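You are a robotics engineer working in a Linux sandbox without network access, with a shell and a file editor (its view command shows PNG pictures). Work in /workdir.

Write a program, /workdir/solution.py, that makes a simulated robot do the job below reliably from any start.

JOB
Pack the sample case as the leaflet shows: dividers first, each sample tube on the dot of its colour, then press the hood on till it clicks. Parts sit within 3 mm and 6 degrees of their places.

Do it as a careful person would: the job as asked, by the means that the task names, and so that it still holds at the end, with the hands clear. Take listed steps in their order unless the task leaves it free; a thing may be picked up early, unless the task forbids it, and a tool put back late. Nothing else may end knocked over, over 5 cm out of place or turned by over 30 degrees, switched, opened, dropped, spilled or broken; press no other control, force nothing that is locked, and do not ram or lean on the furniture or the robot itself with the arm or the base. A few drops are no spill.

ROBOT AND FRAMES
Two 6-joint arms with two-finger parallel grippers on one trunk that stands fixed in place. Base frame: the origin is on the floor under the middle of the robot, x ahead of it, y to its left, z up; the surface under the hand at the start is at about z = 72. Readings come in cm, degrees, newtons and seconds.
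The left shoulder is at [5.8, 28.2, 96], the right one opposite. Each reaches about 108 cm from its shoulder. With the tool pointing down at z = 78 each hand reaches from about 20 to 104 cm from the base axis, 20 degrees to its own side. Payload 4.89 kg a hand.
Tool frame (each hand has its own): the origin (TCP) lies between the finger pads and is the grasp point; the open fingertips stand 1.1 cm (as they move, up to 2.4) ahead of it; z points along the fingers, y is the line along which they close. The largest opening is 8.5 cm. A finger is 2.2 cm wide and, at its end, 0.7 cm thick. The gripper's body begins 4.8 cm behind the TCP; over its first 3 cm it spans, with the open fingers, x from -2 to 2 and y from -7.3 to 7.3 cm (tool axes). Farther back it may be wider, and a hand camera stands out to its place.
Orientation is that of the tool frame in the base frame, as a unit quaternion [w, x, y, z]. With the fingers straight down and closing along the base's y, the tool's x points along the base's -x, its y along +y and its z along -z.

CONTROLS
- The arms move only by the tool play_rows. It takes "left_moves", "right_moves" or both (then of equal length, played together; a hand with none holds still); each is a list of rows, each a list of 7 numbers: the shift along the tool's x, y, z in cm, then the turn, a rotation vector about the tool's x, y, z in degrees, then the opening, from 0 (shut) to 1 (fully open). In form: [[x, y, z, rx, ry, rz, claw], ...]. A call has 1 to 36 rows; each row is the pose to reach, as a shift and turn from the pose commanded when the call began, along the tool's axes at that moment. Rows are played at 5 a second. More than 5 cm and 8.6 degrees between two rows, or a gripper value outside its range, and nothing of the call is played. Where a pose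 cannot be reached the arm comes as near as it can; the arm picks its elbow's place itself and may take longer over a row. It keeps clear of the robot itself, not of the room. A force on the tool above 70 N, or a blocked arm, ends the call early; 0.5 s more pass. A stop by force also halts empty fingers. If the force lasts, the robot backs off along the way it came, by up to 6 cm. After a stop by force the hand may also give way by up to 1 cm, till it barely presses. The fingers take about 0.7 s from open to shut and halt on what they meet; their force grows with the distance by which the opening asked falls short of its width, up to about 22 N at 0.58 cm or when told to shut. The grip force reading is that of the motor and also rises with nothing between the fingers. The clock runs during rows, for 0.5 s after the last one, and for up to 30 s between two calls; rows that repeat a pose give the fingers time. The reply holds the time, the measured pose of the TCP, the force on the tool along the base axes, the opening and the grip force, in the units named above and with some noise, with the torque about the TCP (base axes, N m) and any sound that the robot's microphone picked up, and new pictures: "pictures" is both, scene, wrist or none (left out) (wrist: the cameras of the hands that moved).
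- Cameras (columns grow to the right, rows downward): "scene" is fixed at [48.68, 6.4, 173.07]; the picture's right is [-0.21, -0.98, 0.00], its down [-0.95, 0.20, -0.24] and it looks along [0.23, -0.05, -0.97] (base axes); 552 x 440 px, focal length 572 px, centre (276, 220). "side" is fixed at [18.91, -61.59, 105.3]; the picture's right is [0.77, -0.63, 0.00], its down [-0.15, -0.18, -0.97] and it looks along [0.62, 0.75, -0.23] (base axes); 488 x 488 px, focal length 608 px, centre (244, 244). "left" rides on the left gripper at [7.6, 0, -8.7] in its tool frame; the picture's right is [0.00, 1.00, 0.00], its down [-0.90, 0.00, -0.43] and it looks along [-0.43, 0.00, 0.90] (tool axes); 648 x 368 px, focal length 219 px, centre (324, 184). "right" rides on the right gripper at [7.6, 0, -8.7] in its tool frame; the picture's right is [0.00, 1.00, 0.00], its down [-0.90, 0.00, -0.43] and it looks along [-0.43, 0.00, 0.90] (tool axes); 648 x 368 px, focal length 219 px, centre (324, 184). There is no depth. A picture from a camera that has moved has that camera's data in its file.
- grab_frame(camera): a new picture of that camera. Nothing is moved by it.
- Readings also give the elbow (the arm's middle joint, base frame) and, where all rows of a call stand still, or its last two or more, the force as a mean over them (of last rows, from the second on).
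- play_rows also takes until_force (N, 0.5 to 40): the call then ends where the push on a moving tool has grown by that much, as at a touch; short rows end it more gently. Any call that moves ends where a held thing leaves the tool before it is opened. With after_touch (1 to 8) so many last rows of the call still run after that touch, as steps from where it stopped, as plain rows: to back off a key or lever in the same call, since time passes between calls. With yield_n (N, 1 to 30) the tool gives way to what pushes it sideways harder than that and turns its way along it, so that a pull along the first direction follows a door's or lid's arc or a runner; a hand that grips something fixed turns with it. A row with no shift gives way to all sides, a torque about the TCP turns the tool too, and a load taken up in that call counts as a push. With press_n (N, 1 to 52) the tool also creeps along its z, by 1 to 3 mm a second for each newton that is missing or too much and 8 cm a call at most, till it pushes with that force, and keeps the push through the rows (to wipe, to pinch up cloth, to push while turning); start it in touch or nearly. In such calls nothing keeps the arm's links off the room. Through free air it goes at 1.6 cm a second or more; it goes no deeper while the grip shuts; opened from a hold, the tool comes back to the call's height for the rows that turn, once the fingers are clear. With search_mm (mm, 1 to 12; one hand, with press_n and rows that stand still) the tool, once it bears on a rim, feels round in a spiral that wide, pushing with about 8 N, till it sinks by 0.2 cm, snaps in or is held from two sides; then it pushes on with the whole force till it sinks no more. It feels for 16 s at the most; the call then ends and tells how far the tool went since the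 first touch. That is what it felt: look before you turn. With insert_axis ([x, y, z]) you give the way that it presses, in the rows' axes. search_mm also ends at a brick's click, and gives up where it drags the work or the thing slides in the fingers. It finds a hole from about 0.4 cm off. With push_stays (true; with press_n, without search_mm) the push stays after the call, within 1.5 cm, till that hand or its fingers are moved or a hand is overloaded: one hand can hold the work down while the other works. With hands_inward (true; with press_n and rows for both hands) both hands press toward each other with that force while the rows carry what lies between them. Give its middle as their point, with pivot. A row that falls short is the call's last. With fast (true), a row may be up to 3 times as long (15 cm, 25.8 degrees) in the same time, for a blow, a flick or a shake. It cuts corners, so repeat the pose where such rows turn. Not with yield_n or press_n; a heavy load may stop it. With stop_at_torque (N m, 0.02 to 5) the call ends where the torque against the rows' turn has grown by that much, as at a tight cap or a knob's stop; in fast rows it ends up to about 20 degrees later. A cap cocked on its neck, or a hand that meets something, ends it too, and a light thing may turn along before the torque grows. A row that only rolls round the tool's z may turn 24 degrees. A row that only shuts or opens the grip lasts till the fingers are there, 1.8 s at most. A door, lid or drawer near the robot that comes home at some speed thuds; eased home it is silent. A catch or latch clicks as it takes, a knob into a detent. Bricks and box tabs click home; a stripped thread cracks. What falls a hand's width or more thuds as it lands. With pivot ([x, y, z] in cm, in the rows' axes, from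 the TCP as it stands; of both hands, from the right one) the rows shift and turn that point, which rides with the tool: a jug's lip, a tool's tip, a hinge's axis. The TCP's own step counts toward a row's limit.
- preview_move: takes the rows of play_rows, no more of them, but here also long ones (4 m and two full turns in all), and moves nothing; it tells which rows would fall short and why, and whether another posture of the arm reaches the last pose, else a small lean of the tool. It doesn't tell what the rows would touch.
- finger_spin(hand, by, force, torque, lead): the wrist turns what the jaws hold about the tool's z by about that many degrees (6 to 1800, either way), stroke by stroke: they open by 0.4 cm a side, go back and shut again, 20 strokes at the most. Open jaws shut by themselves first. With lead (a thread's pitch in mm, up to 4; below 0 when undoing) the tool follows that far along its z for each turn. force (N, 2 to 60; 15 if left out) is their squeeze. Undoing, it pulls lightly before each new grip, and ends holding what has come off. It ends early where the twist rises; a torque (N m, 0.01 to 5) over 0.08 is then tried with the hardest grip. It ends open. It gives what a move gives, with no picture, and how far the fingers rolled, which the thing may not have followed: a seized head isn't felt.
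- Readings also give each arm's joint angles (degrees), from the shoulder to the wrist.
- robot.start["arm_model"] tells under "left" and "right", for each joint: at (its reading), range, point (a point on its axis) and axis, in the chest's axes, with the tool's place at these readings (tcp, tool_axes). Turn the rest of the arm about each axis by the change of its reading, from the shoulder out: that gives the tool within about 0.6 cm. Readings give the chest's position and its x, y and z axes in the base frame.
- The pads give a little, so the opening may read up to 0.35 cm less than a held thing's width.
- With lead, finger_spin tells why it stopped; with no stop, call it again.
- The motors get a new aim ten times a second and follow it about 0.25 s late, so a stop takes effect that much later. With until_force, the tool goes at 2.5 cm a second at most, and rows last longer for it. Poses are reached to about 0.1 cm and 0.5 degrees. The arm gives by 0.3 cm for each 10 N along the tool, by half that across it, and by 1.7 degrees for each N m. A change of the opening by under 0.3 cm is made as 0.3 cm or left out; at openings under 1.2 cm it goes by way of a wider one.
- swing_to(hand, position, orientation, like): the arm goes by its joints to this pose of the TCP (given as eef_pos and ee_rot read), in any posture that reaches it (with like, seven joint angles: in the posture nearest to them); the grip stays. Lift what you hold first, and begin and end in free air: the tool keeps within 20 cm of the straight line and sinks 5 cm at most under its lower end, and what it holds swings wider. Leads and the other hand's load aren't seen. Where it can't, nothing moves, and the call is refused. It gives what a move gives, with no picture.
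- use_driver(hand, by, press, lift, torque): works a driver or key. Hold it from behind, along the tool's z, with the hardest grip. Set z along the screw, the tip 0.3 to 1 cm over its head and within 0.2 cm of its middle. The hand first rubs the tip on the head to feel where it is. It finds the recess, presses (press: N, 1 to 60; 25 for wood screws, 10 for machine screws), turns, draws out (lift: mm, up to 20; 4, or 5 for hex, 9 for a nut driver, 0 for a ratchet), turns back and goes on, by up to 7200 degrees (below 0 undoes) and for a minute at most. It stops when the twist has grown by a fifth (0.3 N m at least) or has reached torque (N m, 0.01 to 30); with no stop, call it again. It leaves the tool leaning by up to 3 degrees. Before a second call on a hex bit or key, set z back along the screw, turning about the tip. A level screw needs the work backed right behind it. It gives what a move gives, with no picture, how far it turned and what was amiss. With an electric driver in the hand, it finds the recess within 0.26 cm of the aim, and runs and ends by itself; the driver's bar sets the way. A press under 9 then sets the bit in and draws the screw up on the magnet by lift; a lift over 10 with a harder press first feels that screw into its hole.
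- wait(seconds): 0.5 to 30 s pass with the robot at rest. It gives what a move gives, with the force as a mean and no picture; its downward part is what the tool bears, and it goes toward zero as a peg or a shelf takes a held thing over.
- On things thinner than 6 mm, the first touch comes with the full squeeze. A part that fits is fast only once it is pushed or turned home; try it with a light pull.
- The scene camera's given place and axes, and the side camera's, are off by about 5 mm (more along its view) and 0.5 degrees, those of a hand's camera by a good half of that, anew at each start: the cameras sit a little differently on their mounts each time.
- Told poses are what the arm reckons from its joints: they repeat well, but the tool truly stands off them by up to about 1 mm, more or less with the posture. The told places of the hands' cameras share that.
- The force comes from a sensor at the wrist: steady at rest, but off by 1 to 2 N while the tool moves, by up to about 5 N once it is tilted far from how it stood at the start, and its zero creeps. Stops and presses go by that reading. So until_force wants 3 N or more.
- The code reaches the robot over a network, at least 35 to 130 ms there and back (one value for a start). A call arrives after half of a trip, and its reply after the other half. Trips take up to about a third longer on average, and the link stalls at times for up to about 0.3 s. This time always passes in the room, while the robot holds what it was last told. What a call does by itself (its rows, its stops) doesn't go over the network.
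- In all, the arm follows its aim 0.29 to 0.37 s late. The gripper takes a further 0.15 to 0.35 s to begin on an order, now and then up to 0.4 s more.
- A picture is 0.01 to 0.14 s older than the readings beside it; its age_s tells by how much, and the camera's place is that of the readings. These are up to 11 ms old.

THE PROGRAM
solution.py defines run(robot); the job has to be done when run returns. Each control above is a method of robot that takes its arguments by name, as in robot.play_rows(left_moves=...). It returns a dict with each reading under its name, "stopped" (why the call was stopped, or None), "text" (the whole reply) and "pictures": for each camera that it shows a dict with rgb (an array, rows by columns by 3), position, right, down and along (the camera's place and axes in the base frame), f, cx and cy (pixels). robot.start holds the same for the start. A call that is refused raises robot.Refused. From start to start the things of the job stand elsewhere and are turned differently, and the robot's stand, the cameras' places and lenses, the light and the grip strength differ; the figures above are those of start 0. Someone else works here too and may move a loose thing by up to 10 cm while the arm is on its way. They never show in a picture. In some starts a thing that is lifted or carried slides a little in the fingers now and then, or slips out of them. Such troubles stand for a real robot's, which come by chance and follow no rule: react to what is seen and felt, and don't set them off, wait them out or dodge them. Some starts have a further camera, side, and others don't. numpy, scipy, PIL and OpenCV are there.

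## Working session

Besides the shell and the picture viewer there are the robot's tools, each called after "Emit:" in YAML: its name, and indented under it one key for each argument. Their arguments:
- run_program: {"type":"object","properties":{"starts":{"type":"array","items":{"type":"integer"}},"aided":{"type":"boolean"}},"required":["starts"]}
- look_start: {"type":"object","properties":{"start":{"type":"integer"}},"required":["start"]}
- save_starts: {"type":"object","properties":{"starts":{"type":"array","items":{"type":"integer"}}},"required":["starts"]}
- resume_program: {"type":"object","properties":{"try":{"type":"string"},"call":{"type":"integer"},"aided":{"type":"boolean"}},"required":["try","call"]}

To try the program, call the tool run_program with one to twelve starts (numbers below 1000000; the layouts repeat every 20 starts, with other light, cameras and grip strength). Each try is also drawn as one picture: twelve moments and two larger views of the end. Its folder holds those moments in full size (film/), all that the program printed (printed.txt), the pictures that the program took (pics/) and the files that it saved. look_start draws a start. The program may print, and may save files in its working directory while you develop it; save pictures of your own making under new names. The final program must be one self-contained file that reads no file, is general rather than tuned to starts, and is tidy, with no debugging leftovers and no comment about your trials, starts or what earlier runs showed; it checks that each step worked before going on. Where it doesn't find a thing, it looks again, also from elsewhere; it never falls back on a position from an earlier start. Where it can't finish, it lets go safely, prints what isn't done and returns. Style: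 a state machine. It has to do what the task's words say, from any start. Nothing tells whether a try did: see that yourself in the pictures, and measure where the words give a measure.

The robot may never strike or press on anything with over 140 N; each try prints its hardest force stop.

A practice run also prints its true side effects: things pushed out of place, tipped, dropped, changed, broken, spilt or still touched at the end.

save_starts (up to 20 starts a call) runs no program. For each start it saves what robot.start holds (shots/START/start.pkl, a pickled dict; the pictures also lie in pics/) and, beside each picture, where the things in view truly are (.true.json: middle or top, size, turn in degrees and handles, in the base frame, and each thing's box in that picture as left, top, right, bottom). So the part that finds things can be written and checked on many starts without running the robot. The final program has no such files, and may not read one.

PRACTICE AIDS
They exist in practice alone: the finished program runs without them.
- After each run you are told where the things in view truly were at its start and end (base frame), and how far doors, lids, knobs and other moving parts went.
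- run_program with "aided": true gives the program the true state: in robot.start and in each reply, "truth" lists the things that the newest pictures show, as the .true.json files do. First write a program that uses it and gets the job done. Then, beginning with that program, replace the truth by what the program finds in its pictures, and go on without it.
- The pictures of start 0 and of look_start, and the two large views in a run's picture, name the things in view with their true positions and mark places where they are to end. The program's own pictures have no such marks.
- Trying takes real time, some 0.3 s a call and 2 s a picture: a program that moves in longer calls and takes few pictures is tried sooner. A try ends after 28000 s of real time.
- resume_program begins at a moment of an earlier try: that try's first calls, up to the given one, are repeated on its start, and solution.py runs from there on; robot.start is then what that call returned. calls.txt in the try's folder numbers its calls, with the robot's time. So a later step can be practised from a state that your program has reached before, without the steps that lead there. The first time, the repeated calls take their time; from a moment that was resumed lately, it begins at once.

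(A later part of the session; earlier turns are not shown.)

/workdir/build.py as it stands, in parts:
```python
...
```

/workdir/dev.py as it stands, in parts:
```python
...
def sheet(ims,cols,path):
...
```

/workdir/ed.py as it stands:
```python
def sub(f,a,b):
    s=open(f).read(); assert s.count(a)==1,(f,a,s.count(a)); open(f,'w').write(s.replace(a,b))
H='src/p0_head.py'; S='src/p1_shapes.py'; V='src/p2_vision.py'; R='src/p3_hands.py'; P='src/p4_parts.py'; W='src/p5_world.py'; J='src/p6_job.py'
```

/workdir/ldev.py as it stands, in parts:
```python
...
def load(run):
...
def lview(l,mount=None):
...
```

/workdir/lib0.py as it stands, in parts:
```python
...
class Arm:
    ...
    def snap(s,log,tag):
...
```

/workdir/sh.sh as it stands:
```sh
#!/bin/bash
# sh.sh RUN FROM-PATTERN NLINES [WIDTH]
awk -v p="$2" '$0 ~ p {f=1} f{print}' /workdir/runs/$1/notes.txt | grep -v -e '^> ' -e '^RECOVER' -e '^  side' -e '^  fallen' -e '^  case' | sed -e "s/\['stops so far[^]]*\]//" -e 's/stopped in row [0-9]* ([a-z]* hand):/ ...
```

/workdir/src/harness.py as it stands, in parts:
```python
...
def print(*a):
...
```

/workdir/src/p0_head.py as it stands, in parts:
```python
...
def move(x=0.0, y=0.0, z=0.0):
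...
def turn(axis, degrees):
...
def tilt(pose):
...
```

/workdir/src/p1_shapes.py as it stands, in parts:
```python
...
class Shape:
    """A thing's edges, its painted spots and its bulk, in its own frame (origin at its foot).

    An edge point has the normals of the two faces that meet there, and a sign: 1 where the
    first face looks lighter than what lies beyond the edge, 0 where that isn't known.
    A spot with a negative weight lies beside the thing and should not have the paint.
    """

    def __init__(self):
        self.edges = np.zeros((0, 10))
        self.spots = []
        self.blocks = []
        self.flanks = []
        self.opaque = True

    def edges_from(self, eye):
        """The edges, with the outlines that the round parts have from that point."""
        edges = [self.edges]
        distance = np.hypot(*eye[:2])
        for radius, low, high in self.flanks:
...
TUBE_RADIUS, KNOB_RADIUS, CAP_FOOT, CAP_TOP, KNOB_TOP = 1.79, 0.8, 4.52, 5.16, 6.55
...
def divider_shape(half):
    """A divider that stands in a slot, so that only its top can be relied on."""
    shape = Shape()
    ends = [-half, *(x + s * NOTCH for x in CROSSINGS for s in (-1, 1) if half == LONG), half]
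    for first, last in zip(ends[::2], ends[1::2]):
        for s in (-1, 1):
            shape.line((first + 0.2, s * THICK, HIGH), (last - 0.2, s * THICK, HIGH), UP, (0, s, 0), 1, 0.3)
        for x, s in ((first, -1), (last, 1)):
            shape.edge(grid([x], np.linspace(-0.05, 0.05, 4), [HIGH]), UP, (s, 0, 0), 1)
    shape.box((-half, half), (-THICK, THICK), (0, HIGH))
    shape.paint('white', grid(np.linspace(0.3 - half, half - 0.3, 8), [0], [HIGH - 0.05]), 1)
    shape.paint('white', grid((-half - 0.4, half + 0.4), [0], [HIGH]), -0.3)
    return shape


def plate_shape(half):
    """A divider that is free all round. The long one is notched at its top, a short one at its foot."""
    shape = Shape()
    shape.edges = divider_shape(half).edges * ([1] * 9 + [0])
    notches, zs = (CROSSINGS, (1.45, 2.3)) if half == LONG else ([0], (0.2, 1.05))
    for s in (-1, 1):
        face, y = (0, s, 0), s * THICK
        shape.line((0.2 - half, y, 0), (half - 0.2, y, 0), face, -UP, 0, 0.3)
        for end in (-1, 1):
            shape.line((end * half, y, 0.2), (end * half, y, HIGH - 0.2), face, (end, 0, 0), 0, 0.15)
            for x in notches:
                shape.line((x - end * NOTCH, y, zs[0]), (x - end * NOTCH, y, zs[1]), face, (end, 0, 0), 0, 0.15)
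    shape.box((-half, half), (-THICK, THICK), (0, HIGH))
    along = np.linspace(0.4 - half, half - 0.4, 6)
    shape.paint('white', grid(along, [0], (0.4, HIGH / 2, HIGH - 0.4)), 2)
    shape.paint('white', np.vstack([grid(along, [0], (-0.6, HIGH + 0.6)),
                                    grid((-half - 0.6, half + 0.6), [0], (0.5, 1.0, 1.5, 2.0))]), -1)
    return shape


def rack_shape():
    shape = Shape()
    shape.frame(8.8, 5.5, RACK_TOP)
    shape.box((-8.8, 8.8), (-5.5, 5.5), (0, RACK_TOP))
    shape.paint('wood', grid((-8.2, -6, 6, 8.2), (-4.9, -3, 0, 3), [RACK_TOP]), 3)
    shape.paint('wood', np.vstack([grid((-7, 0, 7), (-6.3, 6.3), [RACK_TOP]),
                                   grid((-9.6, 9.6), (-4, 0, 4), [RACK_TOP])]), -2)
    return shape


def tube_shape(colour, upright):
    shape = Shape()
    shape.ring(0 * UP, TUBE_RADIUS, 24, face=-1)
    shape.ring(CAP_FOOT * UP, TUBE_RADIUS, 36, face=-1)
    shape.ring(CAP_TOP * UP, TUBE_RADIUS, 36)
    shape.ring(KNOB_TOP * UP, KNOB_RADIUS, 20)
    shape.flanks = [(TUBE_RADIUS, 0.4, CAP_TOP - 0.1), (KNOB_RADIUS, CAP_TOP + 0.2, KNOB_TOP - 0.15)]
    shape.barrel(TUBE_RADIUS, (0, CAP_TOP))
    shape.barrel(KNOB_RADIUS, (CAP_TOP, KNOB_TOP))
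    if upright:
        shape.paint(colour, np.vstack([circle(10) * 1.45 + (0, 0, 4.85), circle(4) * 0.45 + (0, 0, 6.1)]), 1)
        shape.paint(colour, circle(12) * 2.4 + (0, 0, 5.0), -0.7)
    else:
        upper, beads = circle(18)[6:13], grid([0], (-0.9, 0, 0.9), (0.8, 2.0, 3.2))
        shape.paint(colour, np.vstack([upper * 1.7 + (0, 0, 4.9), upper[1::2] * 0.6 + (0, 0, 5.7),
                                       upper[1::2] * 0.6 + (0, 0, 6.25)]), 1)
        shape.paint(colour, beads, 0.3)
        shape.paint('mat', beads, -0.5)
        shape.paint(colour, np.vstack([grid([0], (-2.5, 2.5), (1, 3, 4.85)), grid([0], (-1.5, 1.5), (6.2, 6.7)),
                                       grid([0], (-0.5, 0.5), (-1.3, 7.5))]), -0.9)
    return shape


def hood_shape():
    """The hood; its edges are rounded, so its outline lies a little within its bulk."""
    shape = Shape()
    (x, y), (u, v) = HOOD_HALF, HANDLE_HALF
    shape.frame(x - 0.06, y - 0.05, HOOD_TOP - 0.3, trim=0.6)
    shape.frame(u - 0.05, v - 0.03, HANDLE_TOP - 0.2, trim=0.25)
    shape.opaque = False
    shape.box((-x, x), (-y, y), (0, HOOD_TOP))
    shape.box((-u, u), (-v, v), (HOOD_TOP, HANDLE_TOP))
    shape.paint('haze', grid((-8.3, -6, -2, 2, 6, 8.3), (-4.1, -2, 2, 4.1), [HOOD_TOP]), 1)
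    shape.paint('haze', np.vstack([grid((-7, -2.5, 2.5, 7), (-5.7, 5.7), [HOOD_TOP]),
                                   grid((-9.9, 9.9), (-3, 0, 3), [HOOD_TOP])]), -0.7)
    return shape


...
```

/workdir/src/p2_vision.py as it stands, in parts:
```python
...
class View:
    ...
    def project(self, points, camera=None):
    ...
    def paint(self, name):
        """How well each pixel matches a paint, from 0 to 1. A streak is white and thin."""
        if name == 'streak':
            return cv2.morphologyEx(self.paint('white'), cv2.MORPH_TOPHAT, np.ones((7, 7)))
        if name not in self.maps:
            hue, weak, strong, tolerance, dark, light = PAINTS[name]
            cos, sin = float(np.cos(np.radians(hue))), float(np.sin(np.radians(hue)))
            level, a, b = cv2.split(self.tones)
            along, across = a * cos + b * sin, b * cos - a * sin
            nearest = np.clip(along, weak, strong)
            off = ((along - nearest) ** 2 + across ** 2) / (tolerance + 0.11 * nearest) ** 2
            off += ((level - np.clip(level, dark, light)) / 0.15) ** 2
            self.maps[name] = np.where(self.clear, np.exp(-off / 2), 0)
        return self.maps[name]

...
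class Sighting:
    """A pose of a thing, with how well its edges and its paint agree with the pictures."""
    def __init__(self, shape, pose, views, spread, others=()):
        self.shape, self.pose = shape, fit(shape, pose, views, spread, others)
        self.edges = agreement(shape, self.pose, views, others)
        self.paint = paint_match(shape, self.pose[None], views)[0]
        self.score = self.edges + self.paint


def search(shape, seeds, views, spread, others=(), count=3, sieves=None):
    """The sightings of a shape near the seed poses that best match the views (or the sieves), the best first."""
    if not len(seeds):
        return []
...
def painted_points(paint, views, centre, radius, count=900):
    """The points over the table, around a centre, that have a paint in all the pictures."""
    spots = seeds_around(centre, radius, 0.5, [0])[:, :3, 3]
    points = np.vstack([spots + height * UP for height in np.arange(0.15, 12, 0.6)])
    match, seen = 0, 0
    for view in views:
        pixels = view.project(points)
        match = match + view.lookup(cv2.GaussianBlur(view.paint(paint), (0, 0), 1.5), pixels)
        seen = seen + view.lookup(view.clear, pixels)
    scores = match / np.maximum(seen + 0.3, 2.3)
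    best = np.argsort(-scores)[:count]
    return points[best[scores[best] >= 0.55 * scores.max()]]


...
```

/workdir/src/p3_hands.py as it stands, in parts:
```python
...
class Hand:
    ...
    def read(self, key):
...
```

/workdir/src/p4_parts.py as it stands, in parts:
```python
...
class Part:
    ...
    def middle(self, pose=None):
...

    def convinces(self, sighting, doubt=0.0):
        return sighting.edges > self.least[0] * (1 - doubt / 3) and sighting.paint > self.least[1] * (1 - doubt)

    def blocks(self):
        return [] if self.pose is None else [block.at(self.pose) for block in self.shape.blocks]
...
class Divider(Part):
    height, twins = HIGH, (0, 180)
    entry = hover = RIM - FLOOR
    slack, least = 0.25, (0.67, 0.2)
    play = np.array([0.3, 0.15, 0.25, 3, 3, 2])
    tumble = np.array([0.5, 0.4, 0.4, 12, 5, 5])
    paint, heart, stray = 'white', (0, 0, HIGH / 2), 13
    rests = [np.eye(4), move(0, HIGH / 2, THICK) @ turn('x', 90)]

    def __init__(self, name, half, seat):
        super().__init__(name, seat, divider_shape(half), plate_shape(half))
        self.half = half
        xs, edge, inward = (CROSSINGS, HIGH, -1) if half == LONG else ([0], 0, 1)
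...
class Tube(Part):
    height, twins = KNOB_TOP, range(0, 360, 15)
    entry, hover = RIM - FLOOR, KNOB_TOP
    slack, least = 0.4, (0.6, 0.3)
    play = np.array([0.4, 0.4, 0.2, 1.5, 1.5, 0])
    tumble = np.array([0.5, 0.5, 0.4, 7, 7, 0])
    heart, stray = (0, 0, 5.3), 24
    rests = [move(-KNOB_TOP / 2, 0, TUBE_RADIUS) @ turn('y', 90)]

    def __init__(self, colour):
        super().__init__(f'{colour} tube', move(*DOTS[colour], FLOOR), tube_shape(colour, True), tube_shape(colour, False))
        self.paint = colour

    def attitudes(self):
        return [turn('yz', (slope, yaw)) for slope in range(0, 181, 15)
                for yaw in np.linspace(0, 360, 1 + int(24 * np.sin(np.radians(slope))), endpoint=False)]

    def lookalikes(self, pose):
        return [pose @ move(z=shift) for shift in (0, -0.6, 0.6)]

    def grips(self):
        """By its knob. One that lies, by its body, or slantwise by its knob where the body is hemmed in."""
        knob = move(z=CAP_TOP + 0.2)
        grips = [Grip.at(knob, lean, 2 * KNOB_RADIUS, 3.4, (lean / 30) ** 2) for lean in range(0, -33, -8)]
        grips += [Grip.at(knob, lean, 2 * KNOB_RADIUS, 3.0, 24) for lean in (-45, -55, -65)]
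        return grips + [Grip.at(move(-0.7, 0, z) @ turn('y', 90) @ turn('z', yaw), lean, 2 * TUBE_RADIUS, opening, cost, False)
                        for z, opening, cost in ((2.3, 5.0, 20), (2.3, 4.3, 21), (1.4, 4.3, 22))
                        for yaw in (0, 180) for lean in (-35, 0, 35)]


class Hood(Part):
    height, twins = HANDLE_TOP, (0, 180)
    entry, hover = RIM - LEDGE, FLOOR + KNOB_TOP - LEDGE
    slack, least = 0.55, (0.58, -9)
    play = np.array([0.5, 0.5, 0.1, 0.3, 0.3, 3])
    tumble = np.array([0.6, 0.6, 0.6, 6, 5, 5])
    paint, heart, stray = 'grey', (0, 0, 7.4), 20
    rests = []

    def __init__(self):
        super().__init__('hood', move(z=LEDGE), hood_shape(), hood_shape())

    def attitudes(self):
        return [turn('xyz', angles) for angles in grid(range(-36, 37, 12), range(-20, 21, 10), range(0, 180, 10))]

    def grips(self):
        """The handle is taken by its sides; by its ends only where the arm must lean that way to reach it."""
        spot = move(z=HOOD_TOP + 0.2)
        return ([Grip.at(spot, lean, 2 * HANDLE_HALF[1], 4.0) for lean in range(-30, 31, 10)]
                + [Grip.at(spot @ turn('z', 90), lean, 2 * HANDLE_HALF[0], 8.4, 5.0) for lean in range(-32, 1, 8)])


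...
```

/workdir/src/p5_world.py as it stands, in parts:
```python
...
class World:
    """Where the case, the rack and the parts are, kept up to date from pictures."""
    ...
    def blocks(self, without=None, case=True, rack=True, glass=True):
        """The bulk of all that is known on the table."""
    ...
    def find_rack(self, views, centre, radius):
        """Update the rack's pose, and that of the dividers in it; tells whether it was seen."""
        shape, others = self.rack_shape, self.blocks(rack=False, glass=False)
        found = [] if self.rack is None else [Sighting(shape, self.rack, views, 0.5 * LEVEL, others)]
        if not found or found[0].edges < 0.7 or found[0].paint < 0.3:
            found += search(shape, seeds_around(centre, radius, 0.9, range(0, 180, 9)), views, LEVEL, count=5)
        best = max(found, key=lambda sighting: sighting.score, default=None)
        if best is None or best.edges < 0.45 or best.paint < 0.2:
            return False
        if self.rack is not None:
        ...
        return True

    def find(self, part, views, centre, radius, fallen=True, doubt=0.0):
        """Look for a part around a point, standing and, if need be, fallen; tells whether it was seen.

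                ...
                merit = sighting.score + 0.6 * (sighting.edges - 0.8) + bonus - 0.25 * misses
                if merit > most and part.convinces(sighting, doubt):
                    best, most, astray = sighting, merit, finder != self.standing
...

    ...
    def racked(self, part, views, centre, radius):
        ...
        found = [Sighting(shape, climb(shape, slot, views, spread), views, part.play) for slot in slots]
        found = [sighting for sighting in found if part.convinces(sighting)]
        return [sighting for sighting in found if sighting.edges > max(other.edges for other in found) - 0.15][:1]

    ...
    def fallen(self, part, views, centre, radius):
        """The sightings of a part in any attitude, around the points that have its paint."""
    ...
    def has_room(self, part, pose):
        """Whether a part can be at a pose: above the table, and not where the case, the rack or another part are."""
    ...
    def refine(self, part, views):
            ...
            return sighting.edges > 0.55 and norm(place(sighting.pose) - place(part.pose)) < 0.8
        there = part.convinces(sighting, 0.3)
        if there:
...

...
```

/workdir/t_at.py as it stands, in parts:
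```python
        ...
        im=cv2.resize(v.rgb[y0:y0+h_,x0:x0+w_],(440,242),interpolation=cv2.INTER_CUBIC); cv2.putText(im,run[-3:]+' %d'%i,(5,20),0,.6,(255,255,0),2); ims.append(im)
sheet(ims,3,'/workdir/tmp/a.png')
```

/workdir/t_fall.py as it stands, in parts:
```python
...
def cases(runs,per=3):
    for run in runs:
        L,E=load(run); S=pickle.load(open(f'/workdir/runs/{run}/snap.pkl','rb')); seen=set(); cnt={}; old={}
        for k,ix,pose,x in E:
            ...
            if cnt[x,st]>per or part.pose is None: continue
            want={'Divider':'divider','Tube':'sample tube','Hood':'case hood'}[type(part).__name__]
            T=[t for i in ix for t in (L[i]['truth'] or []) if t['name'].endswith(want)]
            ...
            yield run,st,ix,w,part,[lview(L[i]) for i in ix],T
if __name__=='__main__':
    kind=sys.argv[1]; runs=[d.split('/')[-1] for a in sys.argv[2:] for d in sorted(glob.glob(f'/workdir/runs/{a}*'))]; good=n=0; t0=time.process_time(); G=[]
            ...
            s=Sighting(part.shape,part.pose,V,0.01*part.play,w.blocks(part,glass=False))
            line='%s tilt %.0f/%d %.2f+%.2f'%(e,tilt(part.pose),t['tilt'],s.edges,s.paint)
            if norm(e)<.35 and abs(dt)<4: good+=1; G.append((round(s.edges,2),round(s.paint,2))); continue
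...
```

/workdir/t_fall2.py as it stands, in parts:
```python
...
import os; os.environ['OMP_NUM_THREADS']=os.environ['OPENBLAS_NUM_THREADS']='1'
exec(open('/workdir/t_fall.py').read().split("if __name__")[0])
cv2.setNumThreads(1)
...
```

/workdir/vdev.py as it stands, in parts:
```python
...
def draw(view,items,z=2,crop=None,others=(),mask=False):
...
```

```bash
cd /workdir && python - <<'E'
exec(open('ed.py').read())
sub(S,'''    A spot with a negative weight lies beside the thing and should not have the paint.
    """

    def __init__(self):
''','''    A spot with a negative weight lies beside the thing and should not have the paint.
    `enough` lists how well edges and paint have to match for the thing to count as seen.
    """

    def __init__(self, *enough):
        self.enough = enough
''')
sub(S,'''can be relied on."""
    shape = Shape()''','''can be relied on."""
    shape = Shape((0.67, 0.2), (0.9, 0.08))''')
sub(S,'''a short one at its foot."""
    shape = Shape()''','''a short one at its foot."""
    shape = Shape((0.67, 0.2))''')
sub(S,'''def rack_shape():
    shape = Shape()''','''def rack_shape():
    shape = Shape((0.45, 0.2))''')
sub(S,'''def tube_shape(colour, upright):
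    shape = Shape()''','''def tube_shape(colour, upright):
    """A tube. Where it isn't upright, its body may hide the coloured cap."""
    shape = Shape((0.6, 0.3), (0.52, 0.7) if upright else (0.74, 0.12))''')
sub(S,'''within its bulk."""
    shape = Shape()''','''within its bulk."""
    shape = Shape((0.58, -np.inf))''')
sub(V,'''        self.score = self.edges + self.paint
''','''        self.score = self.edges + self.paint

    def convinces(self, doubt=0.0):
        return any(self.edges > edges * (1 - doubt / 3) and self.paint > paint * (1 - doubt)
                   for edges, paint in self.shape.enough)
''')
sub(P,'''    def convinces(self, sighting, doubt=0.0):
        return sighting.edges > self.least[0] * (1 - doubt / 3) and sighting.paint > self.least[1] * (1 - doubt)

''','')
sub(P,"    slack, least = 0.25, (0.67, 0.2)\n","    slack = 0.25\n")
sub(P,"    slack, least = 0.4, (0.6, 0.3)\n","    slack = 0.4\n")
sub(P,"    slack, least = 0.55, (0.58, -9)\n","    slack = 0.55\n")
sub(W,"part.convinces(sighting, doubt)","sighting.convinces(doubt)")
sub(W,"part.convinces(sighting)]","sighting.convinces()]")
sub(W,"part.convinces(sighting, 0.3)","sighting.convinces(0.3)")
sub(W,"if best is None or best.edges < 0.45 or best.paint < 0.2:","if best is None or not best.convinces():")
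E
grep -n "convinces\|least" src/*.py | cut -c1-140
cat > tmp/tp.py <<'E'
exec(open('/workdir/t_fall.py').read().split("if __name__")[0])
def world_at(run,i):
    L,E=load(run); S=pickle.load(open(f'/workdir/runs/{run}/snap.pkl','rb')); s=S[max(c for c in S if c<L[i]['call'])]
    w=World(); w.case,w.rack=s['case'],s['rack']; w.parts[:]=[p for p in w.parts if p.name in s['parts']]
    for p in w.parts: p.pose,p.packed,p.inspected,lo=s['parts'][p.name]; p.shape=p.loose if lo else p.standing; p.home=s['homes'][p.name]
    return L,w,[p for p in w.parts if p.name==s['part']][0]
def truth_near(L,ids,name,pt):
    return min([t for i in ids for t in L[i]['truth'] if t['name'].endswith(name)],key=lambda t:norm(np.subtract(t['centre'],pt)))
E
python - <<'E'
exec(open('/workdir/tmp/tp.py').read())
L,w,part=world_at('034_start146',261); ids=[261,262,263]; V=[lview(L[i]) for i in ids]
t=truth_near(L,ids,'sample tube',(75,5.8,77.6)); print(t)
oth=w.blocks(part,glass=False); F=[]
for az in range(0,360,30):
    pose=move(*t['centre'])@turn('z',az)@turn('y',t['tilt'])@move(z=-KNOB_TOP/2)
    for sh in (part.loose,part.standing):
        s=Sighting(sh,pose,V,part.tumble,oth); F.append(s)
for s in sorted(F,key=lambda s:-s.edges)[:5]: print(s.shape is part.loose,'%.2f+%.2f'%(s.edges,s.paint),part.middle(s.pose),tilt(s.pose),w.has_room(part,s.pose))
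s=max(F,key=lambda s:s.edges)
ims=[draw(v,[(s.shape,s.pose)],4,(110,80),oth) for v in V]
for v in V:
    c=v.project(np.array([t['centre']]))[0].astype(int); m=(v.paint('white')*255).astype(np.uint8)[max(c[1]-40,0):,max(c[0]-55,0):][:80,:110]; ims.append(cv2.resize(np.dstack([m]*3),(440,320)))
sheet(ims,3,'/workdir/tmp/a.png')
part.pose=None
print(w.find(part,V,np.r_[76,8,74],24,doubt=.15)); print([('%.2f+%.2f'%(s.edges,s.paint),part.middle(s.pose).round(1).tolist()) for s in w.fallen(part,V,np.r_[76,8,74],24)])
E
```

```text
src/p0_head.py:69:    """Of several poses, the one that is turned least against a given one."""
src/p1_shapes.py:77:        columns = np.broadcast_arrays(np.atleast_2d(points), face, side)
src/p1_shapes.py:94:        self.spots.append((name, np.atleast_2d(points).astype(float), weight))
src/p2_vision.py:93:        """Red, green, blue and their least, which tells white and grey from colours."""
src/p2_vision.py:265:    def convinces(self, doubt=0.0):
src/p2_vision.py:277:    least, found = 0.55 * scores.max(), []
src/p2_vision.py:278:    while len(found) < count and scores.max() >= max(least, 0.05):
src/p3_hands.py:26:    """The least gap between two sets of boxes, where they are near each other."""
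src/p5_world.py:84:        if best is None or not best.convinces():
src/p5_world.py:105:                if merit > most and sighting.convinces(doubt):
src/p5_world.py:136:        found = [sighting for sighting in found if sighting.convinces()]
src/p5_world.py:211:        there = sighting.convinces(0.3)
{'name': 'sample tube', 'centre': [76.4, 5.6, 77.6], 'size': [3.6, 3.6, 6.6], 'yaw': 149.0, 'tilt': 23, 'foot_top_z': [73.6, 81.6]}
True 0.83+0.61 [76.31  5.4  77.47] 22.442759680288642 True
False 0.83+0.56 [76.31  5.4  77.47] 22.442759680288642 True
True 0.59+0.53 [76.37  5.43 77.53] 23.093016229564622 True
False 0.59+0.62 [76.37  5.43 77.53] 23.093016229564622 True
True 0.46+0.37 [76.42  5.53 77.48] 23.89255701029804 True
False
[('0.58+0.48', [99.8, 10.6, 77.1]), ('0.44+0.59', [101.1, 11.7, 76.7]), ('0.43+0.51', [98.5, 0.5, 78.7]), ('0.58+0.46', [99.8, 10.6, 77.2]), ('0.62+0.33', [100.2, 10.6, 77.5]), ('0.56+0.50', [100.1, 10.6, 76.7]), ('0.40+0.58', [101.1, 11.7, 76.7]), ('0.41+0.51', [101.5, 11.8, 77.1]), ('0.40+0.46', [100.9, 11.5, 76.4]), ('0.43+0.51', [98.5, 0.5, 78.7]), ('0.38+0.42', [98.2, 0.3, 79.3]), ('0.41+0.41', [98.7, 0.8, 78.0]), ('0.61+0.46', [99.6, 10.6, 77.2]), ('0.43+0.57', [101.3, 11.7, 76.6]), ('0.39+0.49', [98.2, 0.5, 78.9])]
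```

View /workdir/tmp/a.png

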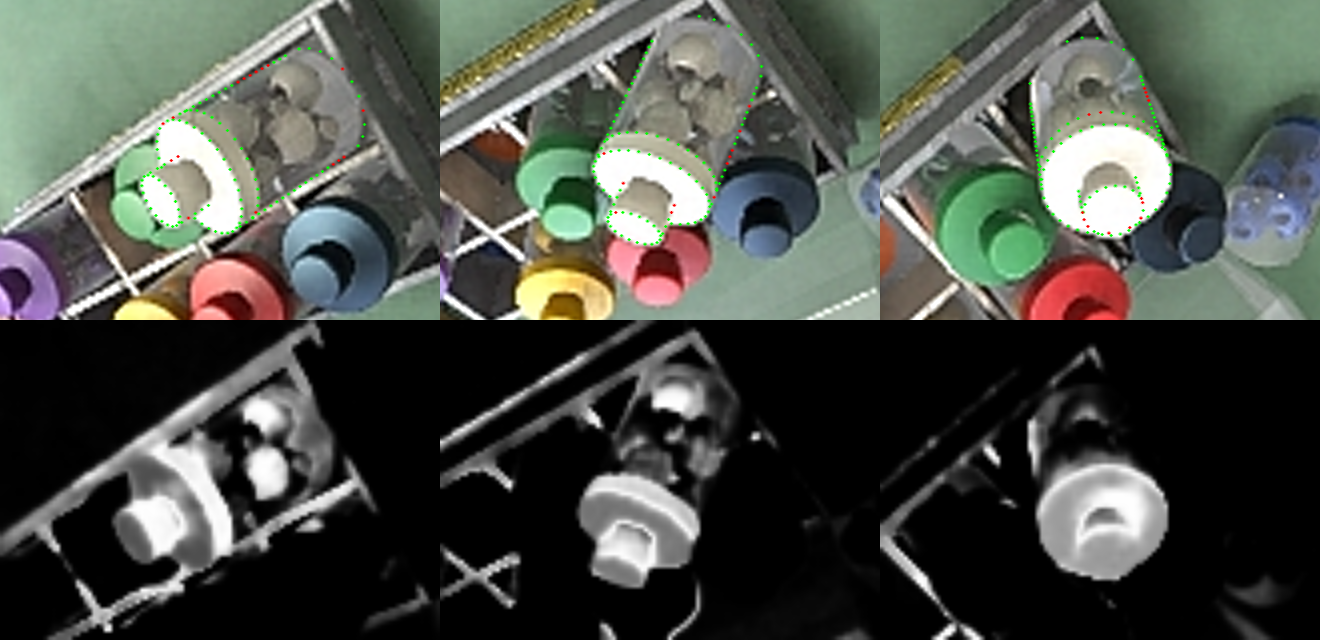

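```bash
cd /workdir && python - <<'E'
exec(open('ed.py').read())
sub(V,'''            self.maps[name] = np.where(self.clear, np.exp(-off / 2), 0)''','''            if name == 'white':
                off[self.rgb.min(2) > 245] = 0
            self.maps[name] = np.where(self.clear, np.exp(-off / 2), 0)''')
sub(V,'''that have a paint in all the pictures."""''','''that have a paint in all the pictures; near ones go first."""''')
sub(V,'''    scores = match / np.maximum(seen + 0.3, 2.3)
''','''    scores = match / np.maximum(seen + 0.3, 2.3) * (1 - 0.4 * (norm((points - centre)[:, :2], axis=1) / radius) ** 2)
''')
E
(time PER=2 python t_fall2.py tube 017 018 021 034) 2>&1 | cut -c1-200 | grep -v -e '^$' -e user -e sys
```

```text
114:149 blue tube seek none | nearest 0.1/lying/89/0.86+-0.01 0.1/lying/90/0.85+-0.01 0.1/lying/90/0.87+-0.01
146:126 blue tube locate none | nearest 1.0/lying/89/0.47+0.08 1.0/lying/90/0.48+0.14 1.0/lying/91/0.47+0.13
146:162 purple tube seek none | nearest 23.5/standing/3/0.52+0.07 24.4/standing/1/0.44+0.02 27.0/standing/1/0.50+0.00
146:261 white tube seek none | nearest 0.2/fallen/31/0.57+0.62 0.2/fallen/36/0.49+0.72 0.3/fallen/32/0.53+0.74
146:264 white tube seek none | nearest 0.3/fallen/27/0.43+0.79 0.3/fallen/28/0.42+0.78 0.6/fallen/26/0.47+0.75
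149:57 black tube seek none | nearest 8.5/fallen/63/0.29+0.08 8.6/fallen/67/0.38+0.32 8.6/fallen/68/0.31+0.28
148:144 yellow tube seek [ 0.06 -0.44 -0.92] tilt 133/132 0.61+0.34 fallen | nearest 0.7/fallen/133/0.59+0.32 1.0/fallen/133/0.61+0.34 1.0/fallen/137/0.56+0.39
148:147 yellow tube locate none | nearest 2.0/standing/1/0.42+0.32 3.7/standing/1/0.36+-0.04 4.4/fallen/165/0.48+0.49
148:282 white tube locate none | nearest 0.1/fallen/87/0.58+0.94 0.1/fallen/88/0.57+0.93 0.1/fallen/88/0.57+0.94
148:288 white tube locate none | nearest 0.1/fallen/87/0.60+0.94 0.1/fallen/89/0.60+0.94 0.1/lying/90/0.33+0.78
136 of 146 {'lying': 108, 'fallen': 13, 'standing': 15} cpu/find 5.9
real	7m35.850s
```

```bash
cd /workdir && python - <<'E'
exec(open('ed.py').read())
sub(S,"shape = Shape((0.6, 0.3), (0.52, 0.7) if upright else (0.74, 0.12))","shape = Shape((0.6, 0.3), (0.52, 0.75), (0.74, 0.3 if upright else 0.12))")
sub(P,"    rests = [move(-KNOB_TOP / 2, 0, TUBE_RADIUS) @ turn('y', 90)]","    rests = [move(z=z) @ turn('y', slope) @ move(z=-KNOB_TOP / 2) for slope, z in ((90, TUBE_RADIUS), (131, 2.7))]")
sub(P,'''        return [pose @ move(z=shift) for shift in (0, -0.6, 0.6)]
''','''        swings = [move(z=CAP_TOP) @ turn(axis, angle) @ move(z=-CAP_TOP) for axis in 'xy' for angle in (-9, 9)]
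        return [pose @ change for change in swings + [move(z=shift) for shift in (0, -0.6, 0.6)]]
''')
E
(time PER=2 python t_fall2.py tube 034 146:126 146:123 146:261 146:264 148:144 148:147 148:282 148:288) 2>&1 | cut -c1-200 | grep -v -e '^$' -e user -e sys; ./sh.sh 034_start147 'FORCED DROP black' 44 170
```

```text
148:144 yellow tube seek [ 0.33 -0.11 -0.76] tilt 131/132 0.63+0.40 fallen | nearest 0.7/fallen/130/0.51+0.36 0.8/fallen/131/0.63+0.40 0.9/fallen/130/0.61+0.34
148:147 yellow tube locate none | nearest 2.0/standing/1/0.42+0.31 3.7/standing/1/0.36+-0.04 4.2/fallen/168/0.39+0.39
146:123 blue tube seek [-0.05 -0.22 -0.15] tilt 130/130 0.78+0.35 lying | nearest 0.2/fallen/136/0.64+0.32 0.2/fallen/137/0.63+0.33 0.2/fallen/142/0.62+0.26
146:126 blue tube locate [-0.08 -0.11 -0.24] tilt 130/130 0.75+0.18 lying | nearest 0.2/lying/139/0.59+0.19 0.3/lying/129/0.69+0.15 0.3/lying/130/0.74+0.18
148:282 white tube locate [ 0.01 -0.06 -0.05] tilt 89/90 0.55+0.93 lying | nearest 0.1/fallen/91/0.46+0.93 0.1/fallen/91/0.50+0.94 0.1/fallen/91/0.55+0.94
146:261 white tube seek [-0.13 -0.16 -0.1 ] tilt 24/23 0.80+0.65 fallen | nearest 0.2/fallen/23/0.82+0.62 0.2/fallen/24/0.80+0.65 0.3/fallen/34/0.51+0.74
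148:288 white tube locate [ 0.01 -0.01 -0.08] tilt 89/90 0.58+0.94 lying | nearest 0.0/fallen/92/0.52+0.94 0.1/fallen/87/0.59+0.94 0.1/fallen/87/0.59+0.94
146:264 white tube seek [ 0.12 -0.28  0.04] tilt 18/23 0.68+0.62 fallen | nearest 0.3/fallen/18/0.68+0.62 0.5/fallen/14/0.62+0.61 0.6/fallen/10/0.56+0.67
5 of 8 {'lying': 4, 'fallen': 1} cpu/find 16.5
real	1m19.511s
FORCED DROP black tube u 0.92 [71.1  10.44 89.27]
SEEK black tube left #129 t=299
  find black tube [57, 58, 59] .42+-.00 .39+.26 .42+.20 .27+.14 .42+.20 .81+.66 .40+.45 err[-0.04 -0.01 -0.09] tilt 89.7/90 LOOSE
LOCATE black tube left #132 t=305
  plan ('left', 'cost 39.7 slant 25 width 1.6', True)
  find black tube [60, 61, 62] .43+-.00 .35+.18 .29+.23 .44+.13 .32+.17 .72+.62 .71+.62 err[-0.08  0.06 -0.13] tilt 90.2/90 LOOSE
PICK black tube left #136 t=325
  plan ('left', 'cost 40.7 slant 25 width 1.6', True)
  refine black tube [63] .71+.68 err[-0.08  0.06 -0.13] tilt 90.2/90
CARRY black tube left #141 t=350
INSERT black tube left #144 t=360
  hold [65, 66] 0.72+0.47 0.73+0.47 slid [ 0.25  0.06  0.05  0.53 -2.78 -0.03] err[0.09 0.1  0.  ] tilt 3.1/2
  hold [67, 68] 0.79+0.46 0.79+0.45 slid [-0.2   0.04  0.02  0.76  1.18 -0.05] err[0.03 0.04 0.09] tilt 1.6/3
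   #156 l [75.04  9.79 79.97] F [-0.9, 4.0, 2.5] gap 1.61  ['left hand out of reach, approached as far as the arm can: row 9 (row 9: the arm would meet the other arm; sho
  height 0.12
  hold [69, 70] 0.76+0.46 0.77+0.45 slid [-0.   -0.02 -0.01 -0.38  0.31  0.15] err[0.04 0.06 0.09] tilt 0.4/1
  height 0.11
  hold [71, 72] 0.76+0.46 0.71+0.47 slid [-0.02  0.05  0.02  0.14  0.22  0.  ] err[0.   0.05 0.02] tilt 0.4/1
   #170 l [75.13  9.77 79.93] F [-0.7, 3.6, 0.8] gap 1.61  ['left hand out of reach, approached as far as the arm can: row 9 (row 9: the arm would meet the other arm; sho
  height 0.09
TROUBLE it does not go in
PUT_BACK black tube left #171 t=406
   #177 l [51.08  9.54 79.42] F [4.1, -1.1, 1.9] gap 1.61  force was asked; the commande []
INSPECT black tube left #179 t=425
  refine long [73, 74] .94+.86 err[ 0.01 -0.06  0.07] tilt 0.6/0
  confirm [0.02 0.05 0.03 0.52 0.22 0.08]
  refine first short [73, 74] 1.00+.85 err[-0.   -0.04 -0.01] tilt 0.4/0
  confirm [ 0.03 -0.   -0.05 -0.09  0.42  0.25]
  refine second short [73, 74] .99+.86 err[-0.02 -0.02 -0.01] tilt 0.6/0
  confirm [ 0.    0.   -0.05 -0.58  0.15 -0.16]
  refine third short [73, 74] .99+.78 err[ 0.   -0.05 -0.03] tilt 0.5/0
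  confirm [ 0.01 -0.03 -0.08 -0.38  0.34 -0.23]
CHOOSE black tube left #181 t=430
LOCATE black tube left #181 t=430
  plan ('left', 'cost 0.0 slant 0 width 1.6', True)
  find black tube [75, 76, 77] .38+-.01 .82+.78 .34+.30 .35+.28 .33+.28 .26+.26 .33+.27 err[-0.01 -0.02 -0.01] tilt 0.3/0
PICK black tube left #184 t=436
  plan ('left', 'cost 0.0 slant 0 width 1.6', True)
  refine black tube [78] .85+.94 err[-0.02 -0.01 -0.05] tilt 0.7/0
CARRY black tube left #189 t=457
INSERT black tube left #191 t=462
  hold [80, 81] 0.78+0.43 0.79+0.44 slid [ 0.08  0.07  0.03  0.17 -1.34  0.42] err[0.01 0.02 0.01] tilt 1.4/1
  hold [82, 83] 0.77+0.55 0.78+0.54 slid [ 0.   -0.01  0.04  0.17  0.02  0.15] err[-0.01  0.06 -0.01] tilt 0.5/1
   #202 l [75.22 10.75 80.26] F [0.3, -0.1, 1.4] gap 1.61  force was asked; the commanded []
```

```bash
cd /workdir && ./sh.sh 034_start148 'FORCED DROP orange' 36 170; grep -A3 'FORCED DROP yellow' runs/034_start148/notes.txt | cut -c1-150; python - <<'E'
exec(open('/workdir/tmp/tp.py').read())
L,w,part=world_at('034_start148',147)
t=[t for t in L[147]['truth'] if t['tilt']>100]; print(t)
E
```

```text
FORCED DROP orange tube u 0.67 [72.49 21.07 89.29]
SEEK orange tube left #454 t=1287
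  find orange tube [207, 208, 209] .51+.02 .36+.30 .40+.24 .51+.44 .57+.59 .42+.47 .39+.39 err[-0.24 -0.18 -0.37] tilt 91.1/90 LOOSE
LOCATE orange tube left #457 t=1293
  plan ('left', 'cost 22.5 slant 1 width 3.6', False)
  find orange tube [210, 211, 212] .00+.00 .42+.24 .39+.37 .59+.68 .39+.44 .36+.49 .32+.40 err[-0.08 -0.15 -0.11] tilt 88.4/90 LOOSE
PICK orange tube left #460 t=1309
  plan ('left', 'cost 22.6 slant 2 width 3.6', False)
  refine orange tube [213] .71+.08 err[-0.08 -0.15 -0.11] tilt 88.4/90
   #464 l [90.   20.37 77.57] F [0.0, 1.1, -1.2] gap 5.05  force was asked; the commanded []
TROUBLE the fingers met something
SEEK orange tube left #465 t=1325
  find orange tube [214, 215, 216] .00+-.00 .34+.30 .44+.27 .40+.36 .67+.64 .40+.56 .41+.51 err[-0.1  -0.17 -0.09] tilt 89.8/90 LOOSE
LOCATE orange tube left #469 t=1334
  plan ('left', 'cost 23.2 slant 15 width 3.6', False)
  find orange tube [217, 218, 219] .00+.00 .38+.26 .33+.31 .33+.29 .39+.26 .62+.68 .37+.46 err[-0.12 -0.16 -0.04] tilt 90.4/90 LOOSE
PICK orange tube left #472 t=1352
  plan ('left', 'cost 23.1 slant 15 width 3.6', False)
  refine orange tube [220] .67+.15 err[-0.12 -0.16 -0.04] tilt 90.4/90
   #476 l [89.5  20.42 75.85] F [0.6, 1.3, -1.3] gap 5.05  force was asked; the commanded []
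TROUBLE the fingers met something
SEEK orange tube left #477 t=1370
  find orange tube [221, 222, 223] .00+-.00 .39+.36 .45+.26 .41+.27 .68+.67 .41+.59 .41+.55 err[ 0.13 -0.14 -0.11] tilt 90.1/90 LOOSE
LOCATE orange tube left #481 t=1379
  plan ('left', 'cost 23.2 slant 0 width 3.6', False)
  find orange tube [224, 225, 226] .17+-.03 .42+.50 .45+.22 .69+.65 .37+.63 .34+.62 .38+.52 err[ 0.02 -0.16 -0.05] tilt 90.1/90 LOOSE
PICK orange tube left #484 t=1395
  plan ('left', 'cost 23.2 slant 0 width 3.6', False)
NUDGE orange tube left #484 t=1395
   #487 l [90.14 21.46 77.92] F [-0.1, 0.8, 0.2] gap 0.0  force was asked; the commande []
   #488 l [90.15 21.46 77.92] F [-0.8, 0.8, 4.8] gap 0.0  []
   #489 l [88.64 21.38 77.93] F [-0.2, 0.6, 4.0] gap 0.0  []
TROUBLE it had to be moved clear first
SEEK orange tube left #490 t=1438
  find orange tube [227, 228, 229] .00+-.00 .39+.35 .45+.26 .42+.33 .41+.26 .69+.68 .41+.56 err[-0.05 -0.18 -0.11] tilt 90.3/90 LOOSE
LOCATE orange tube left #493 t=1444
FORCED DROP yellow tube u 0.93 [73.38 13.14 89.28]
> carry yellow tube: forced drop
RECOVER yellow tube left #296 t=964
SEEK yellow tube left #296 t=964
[{'name': 'sample tube', 'centre': [70.2, 5.3, 76.0], 'size': [3.6, 3.6, 6.6], 'yaw': -140.0, 'tilt': 132, 'foot_top_z': [72.3, 79.6]}]
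```

```bash
cd /workdir && python t_at.py 034_start148:210,211,213@90,20.6,73.8/260 034_start148:147,148,149@70.2,5.3,76/160
```

```text
(no output)
```

View /workdir/tmp/a.png

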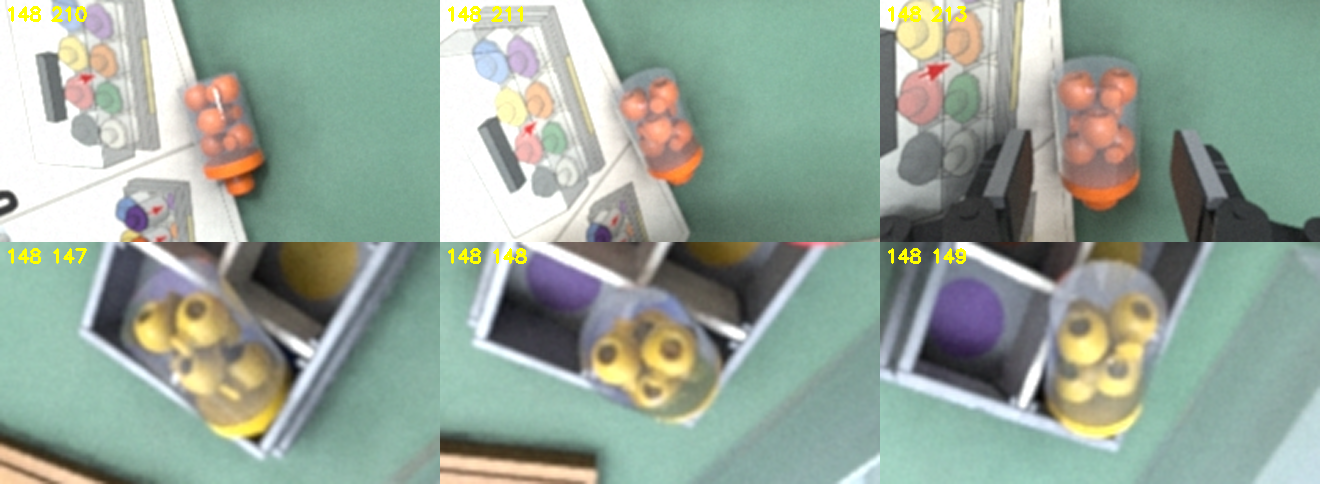

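```bash
cd /workdir && python build.py
```

```text
1972 lines
```

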